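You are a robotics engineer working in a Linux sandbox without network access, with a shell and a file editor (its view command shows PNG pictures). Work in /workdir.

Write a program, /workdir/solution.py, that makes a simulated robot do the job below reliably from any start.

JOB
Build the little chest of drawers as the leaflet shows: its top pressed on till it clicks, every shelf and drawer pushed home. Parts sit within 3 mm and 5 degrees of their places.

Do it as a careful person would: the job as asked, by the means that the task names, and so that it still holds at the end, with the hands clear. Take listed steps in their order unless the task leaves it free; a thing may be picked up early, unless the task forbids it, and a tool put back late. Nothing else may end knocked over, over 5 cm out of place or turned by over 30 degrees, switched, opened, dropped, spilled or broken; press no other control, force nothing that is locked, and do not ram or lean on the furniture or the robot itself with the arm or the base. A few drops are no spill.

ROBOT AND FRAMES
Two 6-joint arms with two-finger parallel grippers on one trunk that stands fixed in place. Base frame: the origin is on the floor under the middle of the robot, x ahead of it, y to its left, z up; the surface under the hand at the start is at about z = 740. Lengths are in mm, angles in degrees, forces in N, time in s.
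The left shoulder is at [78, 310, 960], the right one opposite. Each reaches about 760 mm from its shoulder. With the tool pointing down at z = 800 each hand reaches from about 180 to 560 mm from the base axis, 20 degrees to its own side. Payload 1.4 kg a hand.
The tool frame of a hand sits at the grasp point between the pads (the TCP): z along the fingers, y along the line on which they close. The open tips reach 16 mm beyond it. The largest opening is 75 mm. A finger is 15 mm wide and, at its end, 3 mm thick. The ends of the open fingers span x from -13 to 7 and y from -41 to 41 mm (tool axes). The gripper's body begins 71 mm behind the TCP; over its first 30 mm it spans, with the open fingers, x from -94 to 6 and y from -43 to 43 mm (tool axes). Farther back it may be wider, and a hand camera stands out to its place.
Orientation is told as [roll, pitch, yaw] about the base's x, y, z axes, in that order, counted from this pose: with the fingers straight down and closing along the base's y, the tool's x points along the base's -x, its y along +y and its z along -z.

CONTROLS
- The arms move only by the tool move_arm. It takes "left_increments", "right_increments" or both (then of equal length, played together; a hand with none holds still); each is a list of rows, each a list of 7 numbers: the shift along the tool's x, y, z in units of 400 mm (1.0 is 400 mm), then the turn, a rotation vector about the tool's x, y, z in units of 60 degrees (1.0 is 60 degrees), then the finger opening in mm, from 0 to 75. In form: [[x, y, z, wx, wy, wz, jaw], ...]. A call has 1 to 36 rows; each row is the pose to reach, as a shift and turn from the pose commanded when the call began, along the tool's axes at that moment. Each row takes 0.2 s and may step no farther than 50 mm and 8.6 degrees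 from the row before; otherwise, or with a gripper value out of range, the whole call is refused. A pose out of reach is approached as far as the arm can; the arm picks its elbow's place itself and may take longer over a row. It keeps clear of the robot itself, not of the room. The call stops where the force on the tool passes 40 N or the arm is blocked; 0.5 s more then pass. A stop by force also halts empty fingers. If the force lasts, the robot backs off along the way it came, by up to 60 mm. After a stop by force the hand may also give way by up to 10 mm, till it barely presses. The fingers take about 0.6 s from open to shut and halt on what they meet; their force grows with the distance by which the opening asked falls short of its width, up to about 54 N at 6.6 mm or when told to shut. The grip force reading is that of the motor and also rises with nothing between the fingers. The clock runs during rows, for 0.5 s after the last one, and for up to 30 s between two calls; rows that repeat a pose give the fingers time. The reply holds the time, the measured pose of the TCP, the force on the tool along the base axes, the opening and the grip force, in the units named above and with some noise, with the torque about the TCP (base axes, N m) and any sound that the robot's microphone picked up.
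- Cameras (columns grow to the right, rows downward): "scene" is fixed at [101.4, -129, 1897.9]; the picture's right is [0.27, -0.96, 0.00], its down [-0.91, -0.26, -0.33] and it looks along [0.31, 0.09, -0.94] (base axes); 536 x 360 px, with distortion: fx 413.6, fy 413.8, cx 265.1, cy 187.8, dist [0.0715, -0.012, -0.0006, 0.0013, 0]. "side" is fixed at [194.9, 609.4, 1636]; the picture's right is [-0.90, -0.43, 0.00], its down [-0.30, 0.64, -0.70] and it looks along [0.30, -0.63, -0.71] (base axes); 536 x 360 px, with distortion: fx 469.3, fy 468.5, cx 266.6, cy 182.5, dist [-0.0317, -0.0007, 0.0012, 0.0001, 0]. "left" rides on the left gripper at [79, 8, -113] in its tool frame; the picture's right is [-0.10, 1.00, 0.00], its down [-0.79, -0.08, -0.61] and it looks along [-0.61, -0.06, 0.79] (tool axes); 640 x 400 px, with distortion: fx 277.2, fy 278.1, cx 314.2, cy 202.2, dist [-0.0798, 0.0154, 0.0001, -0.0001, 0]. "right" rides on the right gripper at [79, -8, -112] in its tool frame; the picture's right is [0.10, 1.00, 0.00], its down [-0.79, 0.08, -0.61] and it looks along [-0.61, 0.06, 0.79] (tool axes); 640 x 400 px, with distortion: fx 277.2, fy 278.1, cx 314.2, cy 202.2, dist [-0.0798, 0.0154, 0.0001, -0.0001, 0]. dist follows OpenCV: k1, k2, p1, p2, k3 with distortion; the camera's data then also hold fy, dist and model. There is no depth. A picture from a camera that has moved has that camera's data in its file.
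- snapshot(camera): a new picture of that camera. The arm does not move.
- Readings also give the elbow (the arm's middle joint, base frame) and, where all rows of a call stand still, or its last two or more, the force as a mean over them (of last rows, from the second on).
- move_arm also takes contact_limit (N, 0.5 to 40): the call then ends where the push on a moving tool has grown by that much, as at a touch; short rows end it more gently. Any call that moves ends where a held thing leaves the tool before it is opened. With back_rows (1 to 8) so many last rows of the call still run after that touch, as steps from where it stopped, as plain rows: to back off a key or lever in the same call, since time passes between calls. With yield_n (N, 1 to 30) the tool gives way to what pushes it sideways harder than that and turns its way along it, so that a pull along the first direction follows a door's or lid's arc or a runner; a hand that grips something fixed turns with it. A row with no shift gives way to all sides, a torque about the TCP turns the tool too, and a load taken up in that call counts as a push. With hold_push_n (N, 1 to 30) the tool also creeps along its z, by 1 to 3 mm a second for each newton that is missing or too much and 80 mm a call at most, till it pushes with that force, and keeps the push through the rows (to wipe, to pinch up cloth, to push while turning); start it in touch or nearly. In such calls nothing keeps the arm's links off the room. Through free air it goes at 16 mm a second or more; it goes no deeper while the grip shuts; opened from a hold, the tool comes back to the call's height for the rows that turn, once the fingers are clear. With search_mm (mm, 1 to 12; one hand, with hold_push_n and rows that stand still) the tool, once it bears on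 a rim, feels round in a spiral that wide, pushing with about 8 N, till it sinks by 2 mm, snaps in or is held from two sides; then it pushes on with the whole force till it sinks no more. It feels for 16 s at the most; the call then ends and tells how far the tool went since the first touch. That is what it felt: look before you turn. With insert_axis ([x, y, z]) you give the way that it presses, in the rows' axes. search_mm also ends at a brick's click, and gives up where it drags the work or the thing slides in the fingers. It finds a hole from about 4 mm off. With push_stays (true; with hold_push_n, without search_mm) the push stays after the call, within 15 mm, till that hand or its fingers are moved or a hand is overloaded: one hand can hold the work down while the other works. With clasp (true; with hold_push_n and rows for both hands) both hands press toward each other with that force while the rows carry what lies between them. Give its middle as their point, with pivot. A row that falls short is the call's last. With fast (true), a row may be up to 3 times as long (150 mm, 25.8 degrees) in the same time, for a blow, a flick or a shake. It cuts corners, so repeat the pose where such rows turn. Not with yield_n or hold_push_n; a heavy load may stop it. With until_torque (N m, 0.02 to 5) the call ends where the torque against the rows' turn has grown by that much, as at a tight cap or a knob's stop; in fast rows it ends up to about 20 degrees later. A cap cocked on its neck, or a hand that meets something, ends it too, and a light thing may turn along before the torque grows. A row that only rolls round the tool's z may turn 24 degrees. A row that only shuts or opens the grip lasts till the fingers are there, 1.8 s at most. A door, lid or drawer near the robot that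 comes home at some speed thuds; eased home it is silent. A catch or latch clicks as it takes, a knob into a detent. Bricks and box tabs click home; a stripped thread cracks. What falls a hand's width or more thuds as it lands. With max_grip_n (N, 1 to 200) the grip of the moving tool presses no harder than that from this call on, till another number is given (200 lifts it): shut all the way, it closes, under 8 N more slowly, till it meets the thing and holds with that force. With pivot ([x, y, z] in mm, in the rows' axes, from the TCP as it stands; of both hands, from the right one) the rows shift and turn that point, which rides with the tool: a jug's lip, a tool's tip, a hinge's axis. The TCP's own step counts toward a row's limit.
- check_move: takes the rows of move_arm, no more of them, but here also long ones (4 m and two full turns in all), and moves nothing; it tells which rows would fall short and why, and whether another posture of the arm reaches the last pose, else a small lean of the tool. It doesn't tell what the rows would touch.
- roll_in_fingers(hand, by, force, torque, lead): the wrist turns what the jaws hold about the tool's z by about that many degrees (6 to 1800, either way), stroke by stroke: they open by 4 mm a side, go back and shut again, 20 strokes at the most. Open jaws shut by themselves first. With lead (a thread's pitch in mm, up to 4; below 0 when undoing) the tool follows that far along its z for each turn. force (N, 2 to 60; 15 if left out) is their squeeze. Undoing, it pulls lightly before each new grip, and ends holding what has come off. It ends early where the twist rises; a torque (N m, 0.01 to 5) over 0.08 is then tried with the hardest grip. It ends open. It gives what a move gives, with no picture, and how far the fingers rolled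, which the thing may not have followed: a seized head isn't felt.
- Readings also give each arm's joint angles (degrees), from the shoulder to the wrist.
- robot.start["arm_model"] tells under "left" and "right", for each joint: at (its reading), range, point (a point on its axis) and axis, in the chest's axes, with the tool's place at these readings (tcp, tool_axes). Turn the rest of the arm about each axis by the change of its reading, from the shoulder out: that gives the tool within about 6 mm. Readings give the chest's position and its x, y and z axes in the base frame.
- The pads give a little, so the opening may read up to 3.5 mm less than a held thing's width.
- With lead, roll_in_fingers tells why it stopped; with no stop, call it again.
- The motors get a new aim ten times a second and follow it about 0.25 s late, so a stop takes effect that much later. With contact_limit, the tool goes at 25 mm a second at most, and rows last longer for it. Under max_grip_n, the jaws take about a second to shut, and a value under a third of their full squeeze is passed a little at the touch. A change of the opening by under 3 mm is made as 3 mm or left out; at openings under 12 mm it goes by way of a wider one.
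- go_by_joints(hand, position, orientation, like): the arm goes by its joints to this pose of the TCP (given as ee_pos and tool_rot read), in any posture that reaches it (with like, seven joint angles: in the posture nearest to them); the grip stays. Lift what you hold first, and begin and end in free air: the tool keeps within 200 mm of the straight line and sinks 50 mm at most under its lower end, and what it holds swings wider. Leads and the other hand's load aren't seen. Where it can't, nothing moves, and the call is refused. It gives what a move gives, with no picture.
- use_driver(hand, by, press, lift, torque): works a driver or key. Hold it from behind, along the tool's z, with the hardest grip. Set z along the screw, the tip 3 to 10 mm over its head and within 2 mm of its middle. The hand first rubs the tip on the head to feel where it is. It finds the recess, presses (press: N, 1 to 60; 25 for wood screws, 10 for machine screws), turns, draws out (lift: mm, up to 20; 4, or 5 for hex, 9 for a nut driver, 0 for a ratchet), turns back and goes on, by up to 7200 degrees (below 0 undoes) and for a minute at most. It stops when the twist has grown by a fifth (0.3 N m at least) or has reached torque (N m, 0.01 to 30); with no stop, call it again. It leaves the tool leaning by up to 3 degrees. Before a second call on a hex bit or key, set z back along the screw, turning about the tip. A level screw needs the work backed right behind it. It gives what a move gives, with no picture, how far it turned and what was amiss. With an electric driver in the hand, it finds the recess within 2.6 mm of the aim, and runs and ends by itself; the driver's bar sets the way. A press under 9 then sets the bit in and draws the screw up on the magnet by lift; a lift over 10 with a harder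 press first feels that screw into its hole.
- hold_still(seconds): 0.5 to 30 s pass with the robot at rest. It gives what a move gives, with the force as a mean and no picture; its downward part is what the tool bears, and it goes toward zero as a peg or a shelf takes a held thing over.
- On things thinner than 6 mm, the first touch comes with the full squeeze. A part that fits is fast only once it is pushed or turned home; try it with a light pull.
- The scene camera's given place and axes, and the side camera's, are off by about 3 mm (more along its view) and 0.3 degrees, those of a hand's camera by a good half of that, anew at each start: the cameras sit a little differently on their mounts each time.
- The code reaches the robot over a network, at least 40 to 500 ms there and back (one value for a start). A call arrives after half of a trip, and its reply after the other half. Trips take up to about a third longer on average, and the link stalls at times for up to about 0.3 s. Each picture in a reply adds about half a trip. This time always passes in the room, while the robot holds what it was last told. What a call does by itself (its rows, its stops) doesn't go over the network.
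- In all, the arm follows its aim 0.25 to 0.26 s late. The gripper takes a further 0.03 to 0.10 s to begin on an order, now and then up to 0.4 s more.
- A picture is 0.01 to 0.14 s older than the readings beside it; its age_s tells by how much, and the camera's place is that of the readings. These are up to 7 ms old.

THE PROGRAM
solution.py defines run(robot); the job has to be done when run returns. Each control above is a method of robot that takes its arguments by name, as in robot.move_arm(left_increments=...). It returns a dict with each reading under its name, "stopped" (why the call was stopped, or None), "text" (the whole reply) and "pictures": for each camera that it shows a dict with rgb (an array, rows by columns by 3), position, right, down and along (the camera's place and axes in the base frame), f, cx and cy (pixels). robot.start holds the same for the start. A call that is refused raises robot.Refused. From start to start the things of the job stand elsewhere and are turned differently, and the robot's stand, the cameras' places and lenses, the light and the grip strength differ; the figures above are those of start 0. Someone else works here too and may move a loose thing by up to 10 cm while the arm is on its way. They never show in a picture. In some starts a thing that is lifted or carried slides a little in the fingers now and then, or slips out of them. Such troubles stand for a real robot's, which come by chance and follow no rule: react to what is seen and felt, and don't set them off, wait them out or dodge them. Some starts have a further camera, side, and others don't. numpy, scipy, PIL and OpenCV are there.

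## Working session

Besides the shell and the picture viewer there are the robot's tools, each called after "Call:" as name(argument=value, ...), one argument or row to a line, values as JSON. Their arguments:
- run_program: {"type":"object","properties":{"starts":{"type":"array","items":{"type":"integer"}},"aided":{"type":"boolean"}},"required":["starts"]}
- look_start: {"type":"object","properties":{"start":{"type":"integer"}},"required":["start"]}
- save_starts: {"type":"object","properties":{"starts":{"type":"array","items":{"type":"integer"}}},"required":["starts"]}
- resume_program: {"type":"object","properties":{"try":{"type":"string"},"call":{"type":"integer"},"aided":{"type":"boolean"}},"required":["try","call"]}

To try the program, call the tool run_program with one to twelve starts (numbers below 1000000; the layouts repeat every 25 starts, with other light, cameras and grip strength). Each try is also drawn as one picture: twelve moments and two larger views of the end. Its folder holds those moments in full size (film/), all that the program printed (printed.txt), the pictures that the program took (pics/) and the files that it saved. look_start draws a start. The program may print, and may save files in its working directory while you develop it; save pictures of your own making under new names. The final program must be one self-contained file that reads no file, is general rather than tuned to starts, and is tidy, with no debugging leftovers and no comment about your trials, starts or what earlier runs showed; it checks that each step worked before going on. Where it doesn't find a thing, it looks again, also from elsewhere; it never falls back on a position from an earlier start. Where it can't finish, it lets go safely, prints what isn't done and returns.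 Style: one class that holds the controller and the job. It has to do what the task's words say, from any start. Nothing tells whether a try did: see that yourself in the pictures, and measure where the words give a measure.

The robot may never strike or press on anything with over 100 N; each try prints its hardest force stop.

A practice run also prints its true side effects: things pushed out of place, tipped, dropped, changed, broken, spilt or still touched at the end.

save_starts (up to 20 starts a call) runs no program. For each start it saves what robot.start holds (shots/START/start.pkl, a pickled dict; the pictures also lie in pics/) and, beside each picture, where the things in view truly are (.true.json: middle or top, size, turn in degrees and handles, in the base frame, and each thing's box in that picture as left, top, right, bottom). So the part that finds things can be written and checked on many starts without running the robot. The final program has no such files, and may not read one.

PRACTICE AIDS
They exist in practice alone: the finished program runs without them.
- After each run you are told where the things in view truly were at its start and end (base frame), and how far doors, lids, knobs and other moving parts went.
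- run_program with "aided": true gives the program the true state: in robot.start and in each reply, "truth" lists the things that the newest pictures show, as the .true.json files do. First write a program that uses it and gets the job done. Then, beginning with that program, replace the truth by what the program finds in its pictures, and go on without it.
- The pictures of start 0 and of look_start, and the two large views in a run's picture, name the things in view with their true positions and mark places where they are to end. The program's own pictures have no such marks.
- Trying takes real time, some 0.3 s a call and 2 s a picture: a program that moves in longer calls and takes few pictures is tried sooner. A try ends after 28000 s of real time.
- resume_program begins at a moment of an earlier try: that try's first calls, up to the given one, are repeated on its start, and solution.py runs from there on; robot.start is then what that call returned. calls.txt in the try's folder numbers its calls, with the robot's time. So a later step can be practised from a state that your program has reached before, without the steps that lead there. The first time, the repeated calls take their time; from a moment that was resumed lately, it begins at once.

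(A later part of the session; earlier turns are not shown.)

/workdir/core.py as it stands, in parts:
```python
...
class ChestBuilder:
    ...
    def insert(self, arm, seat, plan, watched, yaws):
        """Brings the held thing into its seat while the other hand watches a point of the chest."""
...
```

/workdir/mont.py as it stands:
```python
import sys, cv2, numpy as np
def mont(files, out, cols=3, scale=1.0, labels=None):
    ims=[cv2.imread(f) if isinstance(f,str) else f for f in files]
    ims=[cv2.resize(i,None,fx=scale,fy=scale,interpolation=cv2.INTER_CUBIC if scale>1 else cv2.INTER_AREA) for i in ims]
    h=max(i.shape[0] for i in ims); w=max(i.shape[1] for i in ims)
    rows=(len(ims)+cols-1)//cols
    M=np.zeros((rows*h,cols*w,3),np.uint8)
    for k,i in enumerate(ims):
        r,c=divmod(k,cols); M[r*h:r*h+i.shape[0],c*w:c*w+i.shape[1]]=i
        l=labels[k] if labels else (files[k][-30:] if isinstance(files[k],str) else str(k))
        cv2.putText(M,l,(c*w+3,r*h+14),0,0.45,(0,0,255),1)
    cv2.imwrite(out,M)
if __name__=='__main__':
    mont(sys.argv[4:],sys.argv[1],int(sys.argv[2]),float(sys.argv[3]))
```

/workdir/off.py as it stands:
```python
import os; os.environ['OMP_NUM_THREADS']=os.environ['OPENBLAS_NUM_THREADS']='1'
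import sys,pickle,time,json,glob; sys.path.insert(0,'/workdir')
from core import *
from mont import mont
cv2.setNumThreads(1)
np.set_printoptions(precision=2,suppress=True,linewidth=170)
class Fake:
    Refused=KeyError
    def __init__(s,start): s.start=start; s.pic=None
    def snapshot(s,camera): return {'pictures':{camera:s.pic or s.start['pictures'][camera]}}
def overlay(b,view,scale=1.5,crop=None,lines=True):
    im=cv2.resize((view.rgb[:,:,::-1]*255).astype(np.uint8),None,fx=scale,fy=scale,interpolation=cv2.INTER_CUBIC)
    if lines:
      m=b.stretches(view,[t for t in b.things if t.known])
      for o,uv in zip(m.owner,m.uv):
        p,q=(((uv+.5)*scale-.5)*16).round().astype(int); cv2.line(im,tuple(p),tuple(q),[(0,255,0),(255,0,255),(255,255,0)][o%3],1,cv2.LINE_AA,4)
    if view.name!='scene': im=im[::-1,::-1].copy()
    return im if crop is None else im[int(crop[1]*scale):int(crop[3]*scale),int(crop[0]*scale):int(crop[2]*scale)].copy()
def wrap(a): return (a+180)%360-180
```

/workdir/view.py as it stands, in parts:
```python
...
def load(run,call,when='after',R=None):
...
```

```bash
cd /workdir && sed -n '1,300p' core.py
```

```text
"""Builds the little chest of drawers with two arms, guided by the cameras on the hands.

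One Kalman filter holds the pose of every part and the errors of both arms. Each picture updates
it by fitting the edges of the parts' models. Lengths are in mm. A part's frame has x toward the
back of the chest, y to the left and z up. A twist is (shift, rotation vector).
"""
from functools import cache
from itertools import product
from types import SimpleNamespace

import cv2
import numpy as np
from scipy.ndimage import gaussian_filter1d
from scipy.sparse.csgraph import dijkstra
from scipy.spatial import ConvexHull
from scipy.spatial.transform import Rotation

DEG = np.pi / 180
HANDS = ("left", "right")


# ---------------------------------------------------------------- poses

def pose(turn=np.eye(3), place=(0, 0, 0)):
    result = np.eye(4)
    result[:3, :3], result[:3, 3] = turn, place
    return result


def at(x=0, y=0, z=0, yaw=0, pitch=0, roll=0):
    return pose(Rotation.from_euler("xyz", [roll, pitch, yaw], degrees=True).as_matrix(), (x, y, z))


def tool_at(x, y, z, yaw=0, lean=0, roll=0):
    """Tool pose with the fingers down, then leaning forward by lean."""
    return at(x, y, z, yaw, -lean, roll) @ np.diag([-1., 1, -1, 1])


def about(point, x=0, y=0, z=0, **angles):
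    """A turn about a point, and a shift."""
    return at(*np.add(point, (x, y, z)), **angles) @ at(*np.negative(point))


def inv(frame):
    return pose(frame[:3, :3].T, -frame[:3, :3].T @ frame[:3, 3])


def apply(frame, points):
    return np.asarray(points, float) @ frame[:3, :3].T + frame[:3, 3]


def twisted(twist):
    return pose(cv2.Rodrigues(np.asarray(twist[3:], float))[0], twist[:3])


def rotvec(turn):
    return Rotation.from_matrix(turn).as_rotvec()


def skew(v):
    return np.array([[0, -v[2], v[1]], [v[2], 0, -v[0]], [-v[1], v[0], 0]])


def adjoint(frame):
    turn = frame[:3, :3]
    return np.block([[turn, skew(frame[:3, 3]) @ turn], [np.zeros((3, 3)), turn]])


def unit(v):
    return v / np.maximum(np.linalg.norm(v, axis=-1, keepdims=True), 1e-9)


def heading(frame):
    return np.arctan2(frame[1, 0], frame[0, 0]) / DEG


def apart(a, b):
    """Distance in mm and angle in degrees between two poses."""
    return np.linalg.norm(a[:3, 3] - b[:3, 3]), np.linalg.norm(rotvec(a[:3, :3].T @ b[:3, :3])) / DEG


def between(a, b, share):
    turn = rotvec(a[:3, :3].T @ b[:3, :3])
    return pose(a[:3, :3] @ cv2.Rodrigues(turn * share)[0], a[:3, 3] + share * (b[:3, 3] - a[:3, 3]))


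def eased(count):
    """Shares of a way, for rows that start and end gently."""
    shares = np.arange(1, count + 1) / count
    return shares - np.sin(2 * np.pi * shares) / (8 * np.pi)


def jostled(frames, shift, turn, random):
    """Each pose shifted and turned at random, by about so many mm and degrees along the base's axes."""
    result, size = frames.copy(), random.uniform(.3, 1.3, (len(frames), 1))
    turns = Rotation.from_rotvec(size * random.normal(0, turn, (len(frames), 3)), degrees=True)
    result[:, :3, :3] = turns.as_matrix() @ frames[:, :3, :3]
    result[:, :3, 3] += size * random.normal(0, shift, (len(frames), 3))
    return result


def root(covariance):
    values, vectors = np.linalg.eigh(covariance)
    return vectors * np.sqrt(np.maximum(values, 0))


# ---------------------------------------------------------------- shapes

def box(x0, x1, y0, y1, z0, z1):
    return np.array(list(product((x0, x1), (y0, y1), (z0, z1))), float)


def make_shape(pieces, plain=()):
    """A union of convex pieces. The plain pieces hide things but give no edges to fit."""
    planes, lines = [], []
    for number, corners in enumerate([*pieces, *plain]):
        faces = np.unique(ConvexHull(corners).equations.round(6), axis=0)
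        planes.append(faces)
        touch = np.abs(corners @ faces[:, :3].T + faces[:, 3]) < 1e-3
        if number < len(pieces):
            lines += [(corners[i], corners[j]) for i in range(len(corners)) for j in range(i)
                      if (touch[i] & touch[j]).sum() >= 2]
    most = max(map(len, planes))
    corners = np.vstack([*pieces, *plain])
    shape = SimpleNamespace(low=corners.min(0), high=corners.max(0), corners=corners,
                            planes=np.array([np.vstack([f] + [f[:1]] * (most - len(f))) for f in planes]))
    shape.edges = outer_edges(shape, lines)
    return shape


def outside(shape, points):
    """How far points lie outside a shape (a lower bound); below zero inside it."""
    normals = shape.planes[..., :3].reshape(-1, 3)
    depth = (points @ normals.T).reshape(points.shape[:-1] + shape.planes.shape[:2]) + shape.planes[..., 3]
    return depth.max(-1).min(-1)


def outer_edges(shape, lines):
    """Of the pieces' edges, the stretches that are creases of the whole shape."""
    angles = (np.arange(24) + .37) * np.pi / 12
    found = {}
    for a, b in lines:
        along = unit(b - a)
        along = along * np.sign(along[np.argmax(np.abs(along))])
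        foot = a - (a @ along) * along
        across = unit(np.cross(along, np.eye(3)[np.argmin(np.abs(along))]))
        ring = .2 * (np.outer(np.cos(angles), across) + np.outer(np.sin(angles), np.cross(along, across)))
        cuts = np.unique(np.clip(shape.corners @ along, *sorted((a @ along, b @ along))).round(3))
        filled = (outside(shape, foot + ((cuts[1:] + cuts[:-1]) / 2)[:, None, None] * along + ring) < 0).sum(1)
        spans = found.setdefault(tuple(np.r_[along, foot].round(2)), (along, foot, []))[2]
        spans += [(s, e) for s, e, count in zip(cuts, cuts[1:], filled) if count % 12]
    edges = []
    for along, foot, spans in found.values():
        joined = []
        for start, end in sorted(spans):
            if joined and start < joined[-1][1] + .01:
                joined[-1][1] = max(end, joined[-1][1])
            else:
                joined.append([start, end])
        edges += [(foot + s * along, foot + e * along) for s, e in joined if e - s > 2.4]
    return np.array(edges).reshape(-1, 2, 3)


def first_hit(shape, origin, rays, grow):
    """Where each ray origin + t * ray enters the shape; infinite where it misses."""
    result = np.full(len(rays), np.inf)
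    with np.errstate(divide="ignore", invalid="ignore"):
        t0, t1 = (shape.low - grow - origin) / rays, (shape.high + grow - origin) / rays
        near = np.flatnonzero(np.minimum(t0, t1).max(1) < np.maximum(t0, t1).min(1))
        if len(near):
            normals = shape.planes[..., :3]
            slope = (rays[near] @ normals.reshape(-1, 3).T).reshape(len(near), *normals.shape[:2])
            t = -(normals @ origin + shape.planes[..., 3] - grow) / slope
            enter, leave = np.where(slope < 0, t, -np.inf).max(2), np.where(slope >= 0, t, np.inf).min(2)
            result[near] = np.where((enter < leave) & (leave > 0), enter, np.inf).min(1)
    return result


# ---------------------------------------------------------------- the kit

PITCH = 66.          # from the divider's middle to a side's
PLINTH_HEIGHT = 24.
PANEL_HEIGHT = 130.6  # between the shoulders
GROOVES = (39.2, 84.7)
GROOVE_WIDTH, GROOVE_DEPTH = 7.2, 3.8
BACK_GROOVE = (58., 65.2)
BOARD_TOP = 749.
RACK_HEIGHT, RAIL_HEIGHT = 22., 9.
TABLE_EDGE, LANE = -212., -105.  # across the board; the lane keeps clear of both that edge and the chest


def mortised(half_x, z0, z1):
    ys = [-84, *[y + side * 6.4 for y in (-PITCH, 0, PITCH) for side in (-1, 1)], 84]
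    webs = [box(-32.5, 32.5, y0, y1, z0, z1) for y0, y1 in zip(ys[::2], ys[1::2])]
    return [box(-half_x, -32.5, -84, 84, z0, z1), box(32.5, half_x, -84, 84, z0, z1), *webs]


def panel(left, right):
    """An upright, its origin at the lower shoulder; left and right tell which faces have grooves."""
    thick = (-5.75, 5.75)  # as the rounded edges look
    thin = (thick[0] + GROOVE_DEPTH * right, thick[1] - GROOVE_DEPTH * left)
    zs = [0, *[z + w for z in GROOVES for w in (0, GROOVE_WIDTH)], PANEL_HEIGHT]
    pieces = [box(-57.8, BACK_GROOVE[0], *(thin if i % 2 else thick), zs[i], zs[i + 1]) for i in range(5)]
    if left != right:
        pieces += [box(*BACK_GROOVE, *thin, 0, PANEL_HEIGHT), box(BACK_GROOVE[1], 69.8, *thick, 0, PANEL_HEIGHT)]
    top = PANEL_HEIGHT + 12.8
    return pieces + [np.vstack([box(-32, 32, *thick, -17, 0), box(-30, 30, -4, 4, -20, -20)[::2]]),
                     np.vstack([box(-32, 32, *thick, PANEL_HEIGHT, top - 6.5), box(-29, 29, -3, 3, top, top)[::2]])]


def peg(x0, x1, radius, z):
    return np.array([(x, radius * np.cos(a), z + radius * np.sin(a))
                     for x in (x0, x1) for a in np.arange(8) * np.pi / 4])


SHAPES = {
    "board": make_shape([box(-170, 170, -440, 440, -9, 0), box(12.3, 160, 271.5, 436.5, 0, RACK_HEIGHT),
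                         *[box(x - 5, x + 5, 105, 436.5, 0, RAIL_HEIGHT) for x in (-125, -55)]]),
    "plinth": make_shape([*mortised(74, 3, PLINTH_HEIGHT), box(-74, 74, -84, 84, 0, 3)]),
    "top": make_shape([*mortised(70, 0, 12), box(-7.8, 7.8, -47, 47, 31.5, 43.4),
                       *[box(-7, 7, y - 5, y + 5, 12, 31.5) for y in (-36, 36)]]),
    "left side": make_shape(panel(False, True)),
    "divider": make_shape(panel(True, True)),
    "right side": make_shape(panel(True, False)),
    "back": make_shape([box(-3, 3, -63.1, 63.1, .3, 129.6)]),
    "shelf": make_shape([box(-58, 58, -30, 30, 0, 6)]),
    "drawer": make_shape([box(-57.3, 57.3, -26, 26, 0, 4),
                          box(-57.3, 57.3, -26, -22.5, 4, 38), box(-57.3, 57.3, 22.5, 26, 4, 38),
                          box(-57.3, -50.3, -22.5, 22.5, 4, 38), box(53.2, 57.3, -22.5, 22.5, 4, 38)],
                         [peg(-65, -57, 4, 19), peg(-73, -65, 8, 19)]),
}
DRAWER_BOX = make_shape([], [box(-57, 57, -26, 26, 0, 38)])
KNOB = np.array([(x, 8 * np.cos(a), 19 + 8 * np.sin(a)) for x in (-72.5, -65.5) for a in np.arange(12) * np.pi / 6])
RIM_AND_WITHIN = np.array([list(product(np.linspace(-45, 48, 9), (-y, y), [38])) for y in (24.25, 18)])
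# Beside the board the hands keep out of the leaflet behind it and the boxes to its right.
SURROUNDINGS = make_shape([], [np.vstack([box(205, 600, -300, 380, -9, -9), box(340, 600, -300, 380, 380, 380)]),
                               box(-300, 400, -900, -580, -9, 70)])
RACK_SLOTS = {"right side": at(85, 290, RACK_HEIGHT), "divider": at(85, 334, RACK_HEIGHT),
              "left side": at(85, 378, RACK_HEIGHT), "back": at(85, 417, 6, 90)}
WEIGHTS = {"plinth": 3.5, "top": 1.9, "left side": 1.4, "right side": 1.4, "divider": 1.25, "back": .65, "shelf": .25,
           "drawer": .45}
HANDLE_SPOTS = {"plinth": box(-4, 4, -33, 33, PLINTH_HEIGHT, PLINTH_HEIGHT), "top": box(-3, 3, -33, 33, 43.4, 43.4)}
UPRIGHTS = ("right side", "divider", "left side")
FACING = {"top": -70, "shelf": -20, "back": 90, "divider": 0}  # the headings at which to regard symmetric parts
FACE_HEIGHT = {"board": 0, "plinth": PLINTH_HEIGHT, "top": 12, "shelf": 6, "drawer": 38}

# Places over the board (x, y, z, yaw, lean, roll) from which each hand looks at it.
TOURS = {
    "left": [(-150, 280, 250, -5, 10, 0), (-130, 390, 200, -45, 30, 0), (-80, 270, 250, -80, 15, 12),
             (-130, 240, 140, -40, 45, 15), (-160, 170, 160, 30, 20, -12), (-30, 170, 230, -20, 35, -10),
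             (-120, 150, 150, -65, 25, -10)],
    "right": [(-140, -100, 250, 10, 10, 0), (-130, -300, 190, 45, 25, 0), (-40, -280, 200, -45, 5, 10),
              (-30, -220, 170, 0, 12, -10), (-140, 0, 160, -45, 12, 0), (-110, 60, 170, 15, 35, 12),
              (-20, -30, 230, 70, 30, -12)],
}


def grips(opening, width, tools, worth=1, slant=np.eye(4)):
    """Tool poses in a part's frame, the better ones first, with the jaws' opening and the width that they shut on.

    The jaws may come at a slant to the faces. The part then swings square between them as it is lifted.
    """
    return [SimpleNamespace(tool=tool @ slant, squared=tool, opening=opening, width=width, worth=worth)
            for tool in tools]


TOP_GRIPS = grips(40, 16, [tool_at(0, 0, 39, yaw, lean) for lean in (15, 25, 35, 45, 0) for yaw in (90, -90)])
PLINTH_GRIPS = grips(60, 53, [tool_at(0, y, PLINTH_HEIGHT + 3, yaw, lean)
                              for lean in (10, 0, 20) for y in (-33, 33) for yaw in (0, 180)])
UPRIGHT_GRIPS = grips(32, 12, [tool_at(-46, 0, 70, 0, lean) for lean in (50, 45, 55)])
BACK_GRIPS = grips(40, 6, [tool_at(0, -35, 122, 90, lean) for lean in (64, 60, 68)])
# The hand that fits a part, and its grips for that.
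FITTING_GRIPS = {"top": ("right", TOP_GRIPS), "back": ("right", BACK_GRIPS),
                 **dict.fromkeys(UPRIGHTS, ("left", UPRIGHT_GRIPS)),
                 "shelf": ("left", grips(74, 60, [tool_at(-55, 0, 13, 0, lean) for lean in (32, 26, 20)])),
                 "drawer": ("left", grips(72, 52, [tool_at(-47, 0, 28, 0, lean) for lean in (42, 35, 28)]))}
MOVING_GRIPS = {
    "top": TOP_GRIPS,
    "back": grips(30, 6, [tool_at(0, 52, 65, -90, lean) for lean in (55, 50, 60)]),
    "shelf": grips(74, 60, [tool_at(x, 0, 14, yaw, lean) for lean in (5, 20) for x in (-10, 0) for yaw in (0, 180)]),
    "drawer": [*grips(72, 52, [at(yaw=yaw) @ tool_at(x, 0, 31, 0, lean)
                               for x in (0, -30, 30) for lean in (10, 25, 40, -5) for yaw in (0, 180)]),
               *grips(28, 3.5, [tool_at(x, y, 35, yaw, lean)
                                for x in (0, -25, 25) for y in (-24.2, 24.2) for lean in (10, 25) for yaw in (0, 180)]),
               *grips(30, 4, [tool_at(55.2, 0, 36, yaw, lean) for lean in (10, 25, 40) for yaw in (90, -90)])],
}
# Where else a part may be pinched: the axis and width, the jaws' opening, how far the tips reach past, and the points.
PINCHES = {
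    "top": [("z", 12, 36, 14, [*product((-58, 58), (-40, 0, 40), [6]), *product((-45, 45), (-72, 72), [6])])],
    "back": [("x", 6, 30, 12, [*product([0], (-52, 52), (12, 65, 118)), (0, 0, 12), (0, 0, 118)])],
    **dict.fromkeys(UPRIGHTS, [("x", 64, 75, 6, [(0, 0, -11), (0, 0, 141)]),
                               ("y", 12, 36, 12, [*product((-44, 44), [0], (16, 65, 114)), (0, 0, 0), (0, 0, 126)])]),
    "shelf": [*[("y", 60, opening, 3.5, [*product((-45, -20, 0, 20, 45), [0], [3])]) for opening in (74, 66)],
              ("z", 6, 30, 12, [(-46, 0, 3), (46, 0, 3), (0, -18, 3), (0, 18, 3)])],
    "drawer": [("y", 52, 72, 10, [*product((-40, 0, 40), [0], (12, 26))]),
               ("z", 38, 60, 14, [*product((-35, 0, 35), (-24, 24), [19])]),
               ("y", 3.5, 28, 8, [*product((-30, 30), (-24.2, 24.2), [30])]),
               ("x", 4, 30, 8, [*product([55.2], (-6, 6), [30])])],
}
# The manners of pinching: the jaws' slant, and the mm by which the tips stay short of their usual depth.
```

```bash
cd /workdir && cat tmp/h4.py; echo ------; cat tmp/x_ups.py; echo ------; cat dev.py; ls runs/*/hunt_*.pkl | wc -l; ls runs/062*/hunt_*.pkl
```

```text
import sys; sys.path.insert(0,'/workdir'); sys.path.insert(0,'/workdir/tmp')
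from off import *
from mont import mont
f='runs/'+sys.argv[1]+'.pkl'
h=pickle.load(open(f,'rb')); b=ChestBuilder.__new__(ChestBuilder); b.__dict__.update(pickle.loads(h['state']))
for t in b.things: t.shape=SHAPES[t.kind]
d=b.things[h['thing']]
for v in h['views']: v.clues=v.clues.astype(np.float32)
b.random=np.random.default_rng(int(sys.argv[2])); r=b.fallen_pose(d,h['views'],h['centre'])
print(h.keys(),h['centre'],apply(r,middle(d.kind)),[round(float(evidence(d.kind,(r@at(*middle(d.kind)))[None],v,.8)[0])) for v in h['views']])
ims=[]
for v in h['views']:
    im=np.ascontiguousarray((v.rgb[...,::-1]*255).astype(np.uint8)) if v.rgb.dtype!=np.uint8 else np.ascontiguousarray(v.rgb[...,::-1])
    c=v.clues[...,2]; im2=np.dstack([np.linalg.norm(v.clues[...,:2],axis=2)*200,np.clip(c,0,1)*200,np.clip(-c,0,1)*80]).astype(np.uint8)
    e=apply(inv(v.camera)@r,d.shape.edges); uv=pixels(v,e)
    cv2.polylines(im,uv.round().astype(np.int32),False,(255,0,255),1); ims.append((im,im2))
mont([i[0] for i in ims]+[i[1] for i in ims],'tmp/a.png',len(ims),.6)
------
def script(b):
    k = ticket(); rng = np.random.default_rng(int(time.time()) + 1000 * k)
    b.drops = [['right'], ['divid'], ['left'], ['right', 'left'], ['right', 'divid'], ['divid', 'left']][k % 6]; b.wide = 14
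    b.say('DROPS', b.drops); print(b.drops)
    b.random = rng
    import itertools
    steps = Dev.steps; Dev.steps = lambda s: itertools.islice(steps(s), 6)
    b.build()
    for line in open('log.txt'):
        if 'TROUBLE' in line: print(line.strip())
------


import pickle, time, traceback, copy
RESUME = None


class Spy:
    def __init__(s, robot):
        s.r = robot; s.start = robot.start; s.Refused = robot.Refused; s.calls = 0; s.last = robot.start; s.truth = robot.start.get('truth'); s.wait = 0
    def __getattr__(s, name):
        def call(**k):
            t = time.time(); s.calls += 1
            r = getattr(s.r, name)(**k); s.wait += time.time() - t
            if name == 'snapshot':
                s.truth = r.get('truth'); s.meta = {a: b for a, b in r['pictures'][k['camera']].items() if a != 'rgb'}
            else: s.last = r
            return r
        return call


def nm(b, t):
    return t.kind[:5].strip() + (t.colour[0] + str(b.drawers.index(t) % 2) if t.kind == 'drawer' else str([x is t for x in b.shelves].index(True)) if t.kind == 'shelf' else '') if t.kind != 'drawer' else t.colour[0] + str([x is t for x in b.drawers].index(True) % 2)


class Dev(ChestBuilder):
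    def __init__(s, robot):
        s.out = open('log.txt', 'w'); s.states = open('states.pkl', 'wb'); s.t0 = time.time()
        s.moves = open('moves.pkl', 'wb')
        if RESUME:
            s.robot = Spy(robot); s.unpack(open(RESUME, 'rb').read()); s.robot.calls = int(RESUME.split('_')[-1][:-4])
        else: super().__init__(Spy(robot))
    def say(s, *a):
        print('[%d]' % s.robot.calls, *[np.round(x, 1).tolist() if isinstance(x, np.ndarray) else '%.2f' % x if isinstance(x, float) else x for x in a], file=s.out, flush=True)
    def state(s): return {k: v for k, v in s.__dict__.items() if k not in ('robot', 'out', 'states', 'moves')}
    def pack(s):
        d = s.state()
        for t in s.things: t.shape = None
        raw = pickle.dumps(d)
        for t in s.things: t.shape = SHAPES[t.kind]
        return raw
    def unpack(s, raw):
        s.__dict__.update(pickle.loads(raw))
        pass
        for t in s.things: t.shape = SHAPES[t.kind]
    def snapshot(s, name):
        view = super().snapshot(name); s.before = None; raw = s.pack(); s.before = raw
        return view
    def dump(s, view):
        before, s.before = s.before, None
        pickle.dump(dict(call=s.robot.calls, cam=view.name, meta=s.robot.meta, before=before, after=s.pack(), truth=s.robot.truth), s.states); s.states.flush()
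    def look(s, arm, *a, **k):
        c0 = s.camera(arm.hand)[0]; t = time.process_time()
        view = super().look(arm, *a, **k); s.dump(view)
        s.say('look', arm.hand[0], '' if view.trusted else 'UNTRUSTED', 'cam moved %.1f %.2f' % apart(c0, s.camera(arm.hand)[0]), ' '.join('%s:%d/%.0f' % (nm(s, x), x.shown, 100 * x.support) for x in s.things if x.shown), 'lost:' + ','.join(nm(s, x) for x in s.things if not x.known), '%.1fs' % (time.process_time() - t))
        return view
    def find_board(s):
        try: super().find_board()
        finally:
            s.dump(SimpleNamespace(name='scene')); s.say('board', s.board.local[:2, 3], heading(s.board.local), 'lost:' + ','.join(nm(s, x) for x in s.things if not x.known))
    def search(s, view, thing, *a, **k):
        r = super().search(view, thing, *a, **k); s.say('search', nm(s, thing), r, s.place(thing)[:3, 3], heading(s.place(thing))); return r
    def send(s, arm, commands):
        try: super().send(arm, commands)
        finally: s.sent(arm, commands)
    def sent(s, arm, commands):
        L = s.robot.last
        pickle.dump(dict(call=s.robot.calls, hand=arm.hand, cmd=np.array(commands[-1]), q=arm.joints, f=L[arm.hand + '_ft_force'], t=L[arm.hand + '_ft_torque'], gap=arm.gap, grip=L[arm.hand + '_grip_force'], text=L['text']), s.moves); s.moves.flush()
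        if L['stopped']: s.say('STOPPED', arm.hand, L['stopped'])
        odd = [l for l in L['text'].split('\n') if not l.startswith(('clock', 'left_', 'right_', 'chest ', 'stops so far', 'left joints', 'right joints'))]
        if odd: s.say('TEXT', odd)
        if np.linalg.norm(L[arm.hand + '_ft_force']) > 20: s.say('FORCE', np.array(L[arm.hand + '_ft_force']))
    def settle(s, arm, goal, *a, **k):
        n = s.robot.calls; r = super().settle(arm, goal, *a, **k); T = s.tool(arm)
        s.say('settle', arm.hand[0], s.robot.calls - n, 'err', T[:3, 3] - goal[:3, 3], rotvec(T[:3, :3] @ goal[:3, :3].T) / DEG); return r
    def set_jaw(s, arm, jaw, *a, **k):
        super().set_jaw(arm, jaw, *a, **k); s.say('jaw', arm.hand[0], jaw, arm.gap, s.robot.last[arm.hand + '_grip_force'])
    def grasp(s, arm, thing, grip):
        s.say('grip', arm.hand[0], nm(s, thing), 'w', grip.width, grip.worth, grip.tool[:3, 3], grip.tool[:3, 2], 'at', s.place(thing)[:3, 3], heading(s.place(thing)), 'up', s.place(thing)[2, :3])
        super().grasp(arm, thing, grip)
    def slid_pose(s, thing, view):
        t = time.process_time(); r = super().slid_pose(thing, view); s.say('SLID?', nm(s, thing), '%.1f %.1f' % apart(r, s.place(thing)), '%.0fs' % (time.process_time() - t)); return r
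    def lift(s, arm, thing, grip):
        super().lift(arm, thing, grip)
        name = nm(s, thing); drops = getattr(s, 'drops', [])
        s.pending = None
        if name in drops: drops.remove(name); s.pending = thing
    def follow(s, arm, path, *a, **k):
        if getattr(s, 'pending', None) is not None and arm.load is s.pending:
            s.pending = None; n = int(s.random.integers(1, min(len(path), 15) + 1))
            super().follow(arm, path[:n]); load, arm.load = arm.load, None
            s.say('DROP', nm(s, load), s.place(load)[:3, 3], s.place(load)[2, :3])
            s.set_jaw(arm, min(arm.width + getattr(s, "wide", 12), 75), 4); arm.load = load; s.set_jaw(arm, 0, 6)
            raise RuntimeError('not dropped')
        super().follow(arm, path, *a, **k)
    def set_down(s, arm, frame):
        s.say('SETDOWN', arm.hand[0], nm(s, arm.load), (inv(s.board.local) @ frame)[:3, 3], heading(frame), frame[2, :3]); super().set_down(arm, frame)
    def hand_over(s, giver):
        t = time.process_time(); s.say('HANDOVER', giver.hand[0], nm(s, giver.load)); super().hand_over(giver); s.say('handed %.0fs' % (time.process_time() - t))
    def fallen_pose(s, thing, views, centre):
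        t = time.process_time()
        pickle.dump(dict(state=s.pack(), thing=[x is thing for x in s.things].index(True), centre=centre, truth=s.robot.truth,
                         views=[SimpleNamespace(**{k: v for k, v in w.__dict__.items() if k != 'channels'} | dict(rgb=(w.rgb * 255).astype(np.uint8), clues=w.clues.astype(np.float16))) for w in views]), open('hunt_%d.pkl' % s.robot.calls, 'wb'))
        r = super().fallen_pose(thing, views, centre)
        s.say('HUNT', nm(s, thing), len(views), apply(r, middle(thing.kind)), heading(r), 'up', r[2, :3] * 10, '%.0fs' % (time.process_time() - t)); return r
    def offset(s, thing, seat, point=(0, 0, 0)):
        r = super().offset(thing, seat, point); s.say('  offset', nm(s, thing), r if r.size < 7 else np.abs(r).max(0)); return r
    def attempt(s, name, step, *a):
        def logged(*a):
            try: step(*a)
            except RuntimeError as e: s.say('TROUBLE', name, e); raise
        s.say('STEP', name)
        import io, contextlib
        with contextlib.redirect_stdout(io.StringIO()): r = super().attempt(name, logged, *a)
        s.stepno = getattr(s, 'stepno', 0) + 1; s.checkpoint('s%d' % s.stepno); return r
    def steps(s):
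        if not RESUME: return super().steps()
        if s.stepno > 8:
            class Fixed(list):
                def sort(self, **k): pass
            order = s.shelves if getattr(s, 'sorted', 0) else sorted(s.shelves, key=lambda t: (t.parent is not s.plinth, round(t.local[2, 3] / 45) * (t.parent is s.plinth), t.local[1, 3]))
            keep, s.shelves = s.shelves, Fixed(order); out = [x for x in super().steps()][s.stepno:]; s.shelves = order; return out
        import itertools
        return itertools.islice(super().steps(), s.stepno, None)
    def push_home(s, thing, seat):
        n = s.robot.calls; c = s.plinth.local
        try: super().push_home(thing, seat)
        finally: s.say('PUSHED', nm(s, thing), s.robot.calls - n, (inv(s.plinth.local @ seat) @ s.place(thing))[:3, 3], 'chest moved %.1f %.1f' % apart(c, s.plinth.local))
    def touched_depth(s, arm, thing, seat):
        r = super().touched_depth(arm, thing, seat); s.say('  touch %.1f' % r, (inv(s.plinth.local @ seat) @ s.tool(arm) @ inv(pusher(thing.kind, seat)))[:3, 3], 'seen %.1f' % (inv(seat) @ thing.local)[0, 3]); return r
    def look_both(s, arm, thing):
        r = super().look_both(arm, thing); s.say('  support', nm(s, thing), float(r)); return r
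    def route(s, arm, goal, points):
        t = time.process_time(); r = super().route(arm, goal, points); s.say('route', arm.hand[0], len(r), goal[:3, 3], '%.1fs' % (time.process_time() - t)); return r
    def try_entry(s, arm, seat, plan, scatter):
        t = arm.load; n = s.robot.calls; ok = super().try_entry(arm, seat, plan, scatter)
        rot = rotvec((inv(s.place(s.plinth) @ seat) @ s.place(t))[:3, :3]) / DEG
        s.say('TRIAL', {'drawer': 'D' + str(t.colour)[0], 'top': 'T', 'back': 'B', 'shelf': 'S'}.get(t.kind, 'U'), 0, int(ok), s.robot.calls - n, np.zeros(3), ChestBuilder.offset(s, t, seat @ plan.goal, plan.tips[0]), rot)
        return ok
    def feed_on(s, arm, seat, plan):
        ok = super().feed_on(arm, seat, plan); s.say('FEDON', nm(s, arm.load), bool(ok), ChestBuilder.offset(s, arm.load, seat, plan.tips[0])); return ok
    def checkpoint(s, name):
        s.before = None; open('ck_%s_%d.pkl' % (name, s.robot.calls), 'wb').write(s.pack()); s.say('CHECKPOINT', name, 'real %.0f wait %.0f cpu %.0f' % (time.time() - s.t0, s.robot.wait, time.process_time()))
    def report(s):
        for arm in s.arms: e = arm.errors; s.say(arm.hand, 'base', e[:3], e[3:5] / DEG, 'off', e[OFFSET] / DEG, 'lash', e[LASH] / DEG * 10, 'mount', e[MOUNT][:3], 'bias', arm.bias / DEG)
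        for t in s.things: s.say(nm(s, t), t.known, s.place(t)[:3, 3], heading(s.place(t)), 'knob', float(t.knob))


def run(robot):
    b = Dev(robot)
    try: script(b)
    except Exception:
        b.say(traceback.format_exc()); print(traceback.format_exc().splitlines()[-1])
    b.checkpoint('end'); b.report()


def ticket():
    import os
    for n in range(100):
        try: os.mkdir('/workdir/tmp/tickets/%d' % n); return n
        except FileExistsError: pass
        except Exception: return int(time.time() * 1000) % 6
292
runs/062_start2324/hunt_102.pkl
runs/062_start2324/hunt_120.pkl
runs/062_start2324/hunt_207.pkl
runs/062_start2324/hunt_82.pkl
runs/062_start2325/hunt_118.pkl
runs/062_start2325/hunt_137.pkl
runs/062_start2325/hunt_151.pkl
runs/062_start2326/hunt_142.pkl
runs/062_start2327/hunt_166.pkl
runs/062_start2327/hunt_84.pkl
runs/062_start2328/hunt_153.pkl
runs/062_start2329/hunt_88.pkl
runs/062_start2330/hunt_114.pkl
runs/062_start2330/hunt_140.pkl
runs/062_start2330/hunt_166.pkl
runs/062_start2330/hunt_183.pkl
runs/062_start2330/hunt_208.pkl
runs/062_start2331/hunt_113.pkl
runs/062_start2331/hunt_129.pkl
runs/062_start2331/hunt_218.pkl
runs/062_start2331/hunt_231.pkl
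runs/062_start2331/hunt_247.pkl
runs/062_start2331/hunt_258.pkl
runs/062_start2331/hunt_264.pkl
runs/062_start2331/hunt_273.pkl
runs/062_start2332/hunt_87.pkl
runs/062_start2333/hunt_119.pkl
runs/062_start2333/hunt_190.pkl
runs/062_start2334/hunt_83.pkl
runs/062_start2335/hunt_139.pkl
runs/062_start2335/hunt_154.pkl
runs/062_start2335/hunt_185.pkl
runs/062_start2335/hunt_85.pkl
```

```bash
cd /workdir && cat tmp/h2.py; echo -----; cat tmp/h3.py; echo -----; cat off.py 2>/dev/null || cat tmp/off.py; ls runs/*/hunt_*.pkl | sed 's/_start.*//' | sort | uniq -c; for r in 2325 2330 2331; do echo == $r; grep -n "HUNT\|DROP\|TROUBLE" runs/062_start$r/log.txt | cut -c1-150; done
```

```text
import sys; sys.path.insert(0,'/workdir'); sys.path.insert(0,'/workdir/tmp')
from off import *
import core_old
n=0
for f in sorted(glob.glob('runs/*/hunt_*.pkl'))[int(sys.argv[1])::2]:
    h=pickle.load(open(f,'rb')); b=ChestBuilder.__new__(ChestBuilder); b.__dict__.update(pickle.loads(h['state']))
    for t in b.things: t.shape=SHAPES[t.kind]
    d=b.things[h['thing']]
    if d.kind not in RACK_SLOTS: continue
    for v in h['views']: v.clues=v.clues.astype(np.float32)
    o=f[5:-4]+' '+d.kind+' '+str([t['middle'] if 'middle' in t else t for t in (h['truth'] or []) if d.kind.split()[-1] in t.get('name','')])
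    for name,cls in (('old',core_old.ChestBuilder),('new',ChestBuilder))*2:
        b.random=np.random.default_rng(n); n+=1; r=cls.fallen_pose(b,d,h['views'],h['centre'])
        o+=' | %s %s %.0f'%(name,apply(r,middle(d.kind)).astype(int),sum(evidence(d.kind,(r@at(*middle(d.kind)))[None],v,.8)[0] for v in h['views']))
    print(o,flush=True)
-----
import sys; sys.path.insert(0,'/workdir'); sys.path.insert(0,'/workdir/tmp')
from h2252 import *
b,d,views=make(); print('board',b.board.local[:2,3],'left side',apply(b.place(b.uprights[2]),middle('left side')))
r=b.fallen_pose(d,views,apply(d.local,middle(d.kind))[:2]); d.fallen=False; b.put(d,None,r,2,2); ims=[]
for n in ('140_left','145_left','152_right'):
    f='runs/043_start2252/pics/'+n; b.robot.pic=dict(json.load(open(f+'.json')),rgb=np.array(Image.open(f+'.png').convert('RGB')))
    for a in b.arms: a.joints=b.solve(a,[tool_at(170,a.side*460,1010,a.side*20,5)])[0][0]
    a=b.left if 'left' in n else b.right; a.joints=b.solve(a,[camera_pose(b.robot.pic)@inv(a.mount)])[0][0]; v=b.look(a)
    print(n,d.shown,'%.2f'%d.support,apply(d.local,middle(d.kind)).round()); ims.append(overlay(b,v,1.3,(130,100,430,360)))
cv2.imwrite('tmp/a.png',np.hstack(ims))
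-----
import os; os.environ['OMP_NUM_THREADS']=os.environ['OPENBLAS_NUM_THREADS']='1'
import sys,pickle,time,json,glob; sys.path.insert(0,'/workdir')
from core import *
from mont import mont
cv2.setNumThreads(1)
np.set_printoptions(precision=2,suppress=True,linewidth=170)
class Fake:
    Refused=KeyError
    def __init__(s,start): s.start=start; s.pic=None
    def snapshot(s,camera): return {'pictures':{camera:s.pic or s.start['pictures'][camera]}}
def overlay(b,view,scale=1.5,crop=None,lines=True):
    im=cv2.resize((view.rgb[:,:,::-1]*255).astype(np.uint8),None,fx=scale,fy=scale,interpolation=cv2.INTER_CUBIC)
    if lines:
      m=b.stretches(view,[t for t in b.things if t.known])
      for o,uv in zip(m.owner,m.uv):
        p,q=(((uv+.5)*scale-.5)*16).round().astype(int); cv2.line(im,tuple(p),tuple(q),[(0,255,0),(255,0,255),(255,255,0)][o%3],1,cv2.LINE_AA,4)
    if view.name!='scene': im=im[::-1,::-1].copy()
    return im if crop is None else im[int(crop[1]*scale):int(crop[3]*scale),int(crop[0]*scale):int(crop[2]*scale)].copy()
def wrap(a): return (a+180)%360-180
      7 runs/024
     11 runs/025
      3 runs/026
      6 runs/027
      7 runs/029
      3 runs/030
      1 runs/031
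     39 runs/033
      4 runs/034
     56 runs/035
      1 runs/042
      1 runs/044
      1 runs/045
     11 runs/046
      1 runs/048
     53 runs/051
     51 runs/052
      1 runs/059
      1 runs/060
      1 runs/061
     33 runs/062
== 2325
1:[0] DROPS ['divid']
126:[104] DROP divid [567.8, 134.6, 877.2] [-0.0, 0.0, 1.0]
129:[106] TROUBLE stand the divider the divider slipped
141:[118] HUNT divid 4 [418.0, 317.0, 788.3] -151.41 up [2.5, 8.8, -4.0] 11s
142:[118] HUNT divid 4 [638.9, -105.4, 790.7] 53.14 up [-2.5, -8.6, 4.4] 9s
143:[118] HUNT divid 4 [560.1, 139.3, 839.4] -178.63 up [0.4, -0.2, -10.0] 9s
156:[128] TROUBLE stand the divider the divider is not where it was
167:[137] HUNT divid 4 [649.6, -92.9, 803.4] -117.18 up [2.7, -7.4, -6.1] 10s
168:[137] HUNT divid 4 [653.2, -84.7, 801.5] 71.97 up [-1.3, -7.4, 6.6] 10s
169:[137] HUNT divid 4 [651.5, -85.7, 803.1] 71.97 up [-1.3, -7.4, 6.6] 10s
178:[143] TROUBLE stand the divider the divider is not where it was
189:[151] HUNT divid 4 [662.6, -151.7, 809.9] -103.18 up [0.9, -5.1, -8.5] 10s
190:[151] HUNT divid 4 [656.6, -12.5, 802.1] -121.41 up [2.9, -7.8, -5.6] 10s
191:[151] HUNT divid 4 [663.3, -134.9, 813.0] -101.33 up [0.3, -5.1, -8.6] 10s
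== 2330
1:[0] DROPS ['divid']
129:[105] DROP divid [542.6, 27.5, 876.8] [-0.1, 0.0, 1.0]
131:[107] TROUBLE stand the divider the divider slipped
139:[114] HUNT divid 3 [642.2, -67.5, 797.8] -104.78 up [2.6, -7.4, -6.2] 9s
140:[114] HUNT divid 3 [622.8, -128.8, 802.8] -99.15 up [1.8, -7.4, -6.5] 8s
141:[114] HUNT divid 3 [620.3, -124.7, 804.6] -59.72 up [-4.0, 7.3, 5.5] 8s
156:[127] TROUBLE stand the divider the fingers missed the divider
165:[134] TROUBLE stand the divider the fingers missed the divider
173:[140] HUNT divid 3 [638.0, -53.4, 796.7] 84.66 up [-1.1, 7.7, -6.3] 7s
174:[140] HUNT divid 3 [630.4, -52.5, 802.1] 123.32 up [4.0, 7.7, -4.9] 7s
175:[140] HUNT divid 3 [638.4, -53.4, 796.4] 84.58 up [-1.1, 7.7, -6.3] 7s
192:[152] TROUBLE stand the divider the divider is not where it was
210:[166] HUNT divid 6 [640.3, -1.4, 797.7] -93.82 up [0.9, -7.5, -6.6] 14s
211:[166] HUNT divid 6 [621.8, -0.7, 798.9] 105.12 up [1.9, 7.5, -6.3] 14s
212:[166] HUNT divid 6 [637.5, -7.6, 800.0] 99.45 up [1.2, 7.5, -6.5] 14s
226:[174] TROUBLE stand the divider the divider is not where it was
240:[183] HUNT divid 4 [632.0, -33.4, 786.8] -93.20 up [0.4, -8.6, -5.0] 10s
241:[183] HUNT divid 4 [631.6, -30.1, 787.3] -93.38 up [0.5, -8.7, -5.0] 10s
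242:[183] HUNT divid 4 [633.9, -30.5, 785.6] -93.01 up [0.5, -8.7, -5.0] 11s
274:[208] HUNT divid 4 [612.8, 41.7, 803.9] 56.44 up [-4.4, 7.6, -4.8] 11s
275:[208] HUNT divid 4 [637.2, 26.7, 798.4] 81.24 up [-1.5, 7.5, -6.4] 11s
276:[208] HUNT divid 4 [637.3, 34.6, 797.8] 87.53 up [-0.6, 7.5, -6.5] 10s
292:[222] TROUBLE stand the divider the fingers missed the divider
== 2331
1:[0] DROPS ['divid', 'left']
129:[103] DROP divid [561.2, 148.7, 879.2] [-0.0, 0.0, 1.0]
132:[105] TROUBLE stand the divider the divider slipped
141:[113] HUNT divid 3 [482.4, 169.4, 830.8] 169.25 up [-7.7, 0.3, 6.3] 8s
142:[113] HUNT divid 3 [482.1, 169.9, 831.9] 170.10 up [-7.8, 0.4, 6.2] 7s
143:[113] HUNT divid 3 [482.2, 169.8, 832.5] 169.94 up [-7.9, 0.4, 6.1] 8s
163:[129] HUNT divid 4 [483.5, 212.5, 781.1] -119.81 up [0.3, 10.0, 0.3] 11s
164:[129] HUNT divid 4 [634.6, 75.0, 792.1] -152.12 up [4.9, -8.3, -2.5] 10s
165:[129] HUNT divid 4 [638.0, 99.7, 791.2] 95.15 up [1.1, 8.4, -5.3] 11s
184:[145] TROUBLE stand the divider the divider has slid in the fingers
191:[149] TROUBLE stand the divider the divider has slid in the fingers
266:[210] DROP left [562.1, 263.8, 874.9] [0.0, -0.0, 1.0]
268:[212] TROUBLE stand the left side the left side slipped
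274:[218] HUNT left 2 [502.5, 337.9, 970.9] 42.09 up [3.7, -1.6, 9.1] 7s
275:[218] HUNT left 2 [518.5, 321.7, 951.7] -121.50 up [9.7, 1.0, -2.1] 6s
276:[218] HUNT left 2 [520.6, 332.3, 969.5] -138.52 up [-3.7, 0.3, -9.3] 6s
294:[231] HUNT left 3 [618.2, 549.3, 799.3] -105.10 up [2.0, -7.9, -5.8] 8s
295:[231] HUNT left 3 [563.9, 313.4, 946.4] -91.38 up [8.9, 4.5, -1.1] 8s
296:[231] HUNT left 3 [563.2, 316.3, 947.5] 86.28 up [-9.2, 3.4, 1.8] 9s
308:[242] TROUBLE stand the left side the fingers missed the left side
314:[247] HUNT left 2 [697.1, 567.5, 799.4] -124.87 up [3.5, -8.4, -4.2] 5s
315:[247] HUNT left 2 [718.5, 559.4, 799.1] -107.92 up [2.0, 8.4, 5.1] 5s
316:[247] HUNT left 2 [720.0, 559.7, 798.2] -110.21 up [2.2, 8.3, 5.0] 5s
324:[252] TROUBLE stand the left side the left side is not where it was
330:[258] HUNT left 2 [730.7, 568.2, 798.6] 150.14 up [5.1, 8.3, -2.4] 5s
331:[258] HUNT left 2 [731.5, 553.4, 798.0] 80.16 up [-1.3, 8.3, -5.5] 5s
332:[258] HUNT left 2 [735.6, 572.8, 795.2] -119.15 up [3.2, 8.2, 4.7] 5s
340:[264] HUNT left 3 [701.7, 559.7, 791.2] 67.24 up [-2.5, -8.5, 4.7] 8s
341:[264] HUNT left 3 [715.5, 558.4, 796.2] -106.09 up [1.8, 8.5, 5.0] 7s
342:[264] HUNT left 3 [717.7, 559.3, 794.6] -108.27 up [2.0, 8.4, 4.9] 7s
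353:[273] HUNT left 3 [710.0, 562.9, 794.5] -119.57 up [3.1, 8.3, 4.6] 7s
354:[273] HUNT left 3 [705.4, 573.0, 797.5] -47.62 up [-4.1, 8.3, 3.8] 8s
355:[273] HUNT left 3 [709.4, 560.3, 795.4] -109.57 up [2.3, 8.3, 5.1] 7s
```

```bash
cd /workdir && grep -n "^SKINS\|^RESTS\|^FLIPS\|^def skin" -A3 core.py | head -40; cat > tmp/h5.py <<'EOF'
import sys; sys.path.insert(0,'/workdir'); sys.path.insert(0,'/workdir/tmp')
from off import *
import os
out=[]
for f in sorted(glob.glob('runs/0[3-6]*/hunt_*.pkl')):
    h=pickle.load(open(f,'rb')); st=pickle.loads(h['state']); d=st['things'][h['thing']]
    print(f[5:-4],d.kind,d.colour,len(h['views']),h['centre'].round(),[(t.get('name'),t.get('middle')) for t in (h['truth'] or []) if d.kind.split()[-1] in t.get('name','')][:3])
EOF
python tmp/h5.py | grep -v "drawer\|shelf" | cut -c1-220 | tail -90; python - <<'EOF'
import pickle
h=pickle.load(open('/workdir/runs/062_start2330/hunt_114.pkl','rb')); print(h['truth'][:4])
EOF
```

```text
397:def skin(shape, spacing):
398-    """Points spread over the edges and faces of a shape's pieces."""
399-    a, b = np.triu_indices(len(shape.corners), 1)
400-    share = np.linspace(0, 1, 25)[:, None, None]
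--
416:SKINS = {kind: skin(shape, 25) for kind, shape in SHAPES.items()}
417:RESTS = np.array([at(), at(roll=180), at(roll=90), at(roll=-90), at(pitch=90), at(pitch=-90)])  # each face down in turn
418:FLIPS = np.array([at(), at(yaw=180), at(roll=180), at(pitch=180)])
419-
420-
421-def middle(kind):
051_start2274/hunt_333 back None 6 [ 242. -243.] [('chest back panel', None)]
051_start2274/hunt_344 back None 4 [353. 217.] [('chest back panel', None)]
051_start2274/hunt_58 top wood 5 [558.  25.] [('chest top', None)]
051_start2274/hunt_81 top wood 4 [519. -15.] [('chest top', None)]
051_start2276/hunt_232 back None 4 [405.  63.] [('chest back panel', None)]
051_start2276/hunt_86 right side wood 4 [497. -62.] [('chest side', None), ('chest side', None)]
051_start2277/hunt_234 top wood 4 [360. 121.] [('chest top', None)]
051_start2278/hunt_262 top wood 4 [409. 149.] [('chest top', None)]
051_start2278/hunt_281 top wood 2 [470. 103.] [('chest top', None)]
051_start2279/hunt_56 top wood 4 [224. -83.] [('chest top', None)]
051_start2280/hunt_106 right side wood 4 [513. 184.] [('chest side', None), ('chest side', None)]
051_start2280/hunt_117 right side wood 5 [520. 121.] [('chest side', None), ('chest side', None)]
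051_start2280/hunt_133 right side wood 3 [ 663. -141.] [('chest side', None), ('chest side', None)]
051_start2280/hunt_143 right side wood 4 [597.  76.] [('chest side', None), ('chest side', None)]
051_start2280/hunt_157 right side wood 4 [316.  36.] [('chest side', None), ('chest side', None)]
051_start2280/hunt_54 top wood 4 [534.  78.] [('chest top', None)]
051_start2281/hunt_108 divider wood 3 [581.  43.] [('chest divider', None)]
051_start2281/hunt_118 divider wood 4 [540.  90.] [('chest divider', None)]
051_start2282/hunt_55 top wood 4 [315. 140.] [('chest top', None)]
051_start2282/hunt_76 top wood 4 [370. 133.] [('chest top', None)]
051_start2283/hunt_179 back None 6 [350.  15.] [('chest back panel', None)]
051_start2283/hunt_194 back None 6 [349.  -7.] [('chest back panel', None)]
051_start2283/hunt_203 back None 4 [455. -28.] [('chest back panel', None)]
051_start2283/hunt_213 back None 4 [319. -98.] [('chest back panel', None)]
051_start2283/hunt_224 back None 4 [400.  82.] [('chest back panel', None)]
051_start2283/hunt_237 back None 4 [105. -18.] [('chest back panel', None)]
052_start2284/hunt_231 divider wood 5 [462. -87.] [('chest divider', None)]
052_start2284/hunt_83 right side wood 3 [503.  15.] [('chest side', None), ('chest side', None)]
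052_start2285/hunt_118 divider wood 5 [522.  15.] [('chest divider', None)]
052_start2285/hunt_144 divider wood 3 [582.  66.] [('chest divider', None)]
052_start2288/hunt_106 top wood 4 [378. -20.] [('chest top', None)]
052_start2288/hunt_205 divider wood 2 [ 521. -154.] [('chest divider', None)]
052_start2288/hunt_226 divider wood 5 [ 509. -147.] [('chest divider', None)]
052_start2288/hunt_248 divider wood 6 [ 445. -117.] [('chest divider', None)]
052_start2288/hunt_261 divider wood 2 [ 538. -151.] [('chest divider', None)]
052_start2288/hunt_279 divider wood 4 [ 553. -303.] [('chest divider', None)]
052_start2288/hunt_295 divider wood 3 [ 588. -252.] [('chest divider', None)]
052_start2288/hunt_317 divider wood 6 [ 474. -132.] [('chest divider', None)]
052_start2288/hunt_55 top wood 4 [490. -62.] [('chest top', None)]
052_start2288/hunt_81 top wood 4 [309.   6.] [('chest top', None)]
052_start2290/hunt_250 top wood 4 [408.  79.] [('chest top', None)]
052_start2290/hunt_275 top wood 4 [328.  40.] [('chest top', None)]
052_start2290/hunt_305 top wood 6 [453.   9.] [('chest top', None)]
052_start2290/hunt_329 top wood 4 [508. 158.] [('chest top', None)]
052_start2290/hunt_54 top wood 4 [439. -39.] [('chest top', None)]
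052_start2291/hunt_143 divider wood 4 [547. -19.] [('chest divider', None)]
052_start2291/hunt_55 top wood 4 [410.  20.] [('chest top', None)]
052_start2292/hunt_215 top wood 2 [524.  19.] [('chest top', None)]
052_start2293/hunt_107 right side wood 3 [537.  65.] [('chest side', None), ('chest side', None)]
052_start2293/hunt_157 right side wood 4 [545. 217.] [('chest side', None), ('chest side', None)]
052_start2293/hunt_54 top wood 4 [468. 137.] [('chest top', None)]
052_start2294/hunt_116 divider wood 4 [522. 121.] [('chest divider', None)]
052_start2294/hunt_191 left side wood 2 [566.  95.] [('chest side', None), ('chest side', None)]
052_start2295/hunt_157 left side wood 2 [587. 136.] [('chest side', None), ('chest side', None)]
059_start2312/hunt_76 right side wood 5 [560.  79.] [('chest side', None), ('chest side', None)]
060_start2312/hunt_76 right side wood 5 [560.  79.] [('chest side', None), ('chest side', None)]
061_start2293/hunt_97 right side wood 3 [502. 241.] [('chest side', None), ('chest side', None)]
062_start2324/hunt_102 right side wood 4 [ 605. -174.] [('chest side', None), ('chest side', None)]
062_start2324/hunt_120 right side wood 6 [ 539. -116.] [('chest side', None), ('chest side', None)]
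062_start2324/hunt_207 divider wood 2 [554. 148.] [('chest divider', None)]
062_start2324/hunt_82 right side wood 3 [528. -97.] [('chest side', None), ('chest side', None)]
062_start2325/hunt_118 divider wood 4 [560.  88.] [('chest divider', None)]
062_start2325/hunt_137 divider wood 4 [ 643. -238.] [('chest divider', None)]
062_start2325/hunt_151 divider wood 4 [643. -94.] [('chest divider', None)]
062_start2326/hunt_142 left side wood 3 [567. 223.] [('chest side', None), ('chest side', None)]
062_start2327/hunt_166 left side wood 3 [552. -76.] [('chest side', None), ('chest side', None)]
062_start2327/hunt_84 right side wood 4 [ 450. -211.] [('chest side', None), ('chest side', None)]
062_start2328/hunt_153 left side wood 2 [576.  33.] [('chest side', None), ('chest side', None)]
062_start2329/hunt_88 right side wood 5 [ 503. -149.] [('chest side', None), ('chest side', None)]
062_start2330/hunt_114 divider wood 3 [554.  18.] [('chest divider', None)]
062_start2330/hunt_140 divider wood 3 [ 637. -157.] [('chest divider', None)]
062_start2330/hunt_166 divider wood 6 [ 534. -117.] [('chest divider', None)]
062_start2330/hunt_183 divider wood 4 [541.  23.] [('chest divider', None)]
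062_start2330/hunt_208 divider wood 4 [503. -37.] [('chest divider', None)]
062_start2331/hunt_113 divider wood 3 [540. 176.] [('chest divider', None)]
062_start2331/hunt_129 divider wood 4 [571. 261.] [('chest divider', None)]
062_start2331/hunt_218 left side wood 2 [554. 265.] [('chest side', None), ('chest side', None)]
062_start2331/hunt_231 left side wood 3 [591. 316.] [('chest side', None), ('chest side', None)]
062_start2331/hunt_247 left side wood 2 [641. 582.] [('chest side', None), ('chest side', None)]
062_start2331/hunt_258 left side wood 2 [679. 532.] [('chest side', None), ('chest side', None)]
062_start2331/hunt_264 left side wood 3 [648. 432.] [('chest side', None), ('chest side', None)]
062_start2331/hunt_273 left side wood 3 [651. 420.] [('chest side', None), ('chest side', None)]
062_start2332/hunt_87 right side wood 5 [514. 129.] [('chest side', None), ('chest side', None)]
062_start2333/hunt_119 divider wood 3 [565. -42.] [('chest divider', None)]
062_start2333/hunt_190 left side wood 3 [601. -35.] [('chest side', None), ('chest side', None)]
062_start2334/hunt_83 right side wood 3 [514.  60.] [('chest side', None), ('chest side', None)]
062_start2335/hunt_139 divider wood 3 [491. -47.] [('chest divider', None)]
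062_start2335/hunt_154 divider wood 4 [471. -18.] [('chest divider', None)]
062_start2335/hunt_185 divider wood 6 [539. -26.] [('chest divider', None)]
062_start2335/hunt_85 right side wood 3 [465. 251.] [('chest side', None), ('chest side', None)]
[{'name': 'chest side', 'centre': [556.0, 278.0, 833.0], 'size': [12.0, 128.0, 163.0], 'yaw': -90.0, 'tilt': 0, 'foot_top_z': [751.0, 914.0]}, {'name': 'chest divider', 'centre': [446.0, 112.0, 788.0], 'size': [12.0, 116.0, 163.0], 'yaw': -71.0, 'tilt': 70, 'foot_top_z': [742.0, 834.0]}, {'name': 'chest side', 'centre': [480.0, -117.0, 835.0], 'size': [12.0, 128.0, 163.0], 'yaw': -140.0, 'tilt': 0, 'foot_top_z': [753.0, 916.0]}, {'name': 'chest back panel', 'centre': [550.0, 317.0, 820.0], 'size': [127.0, 6.0, 130.0], 'yaw': 0.0, 'tilt': 2, 'foot_top_z': [755.0, 885.0]}]
```

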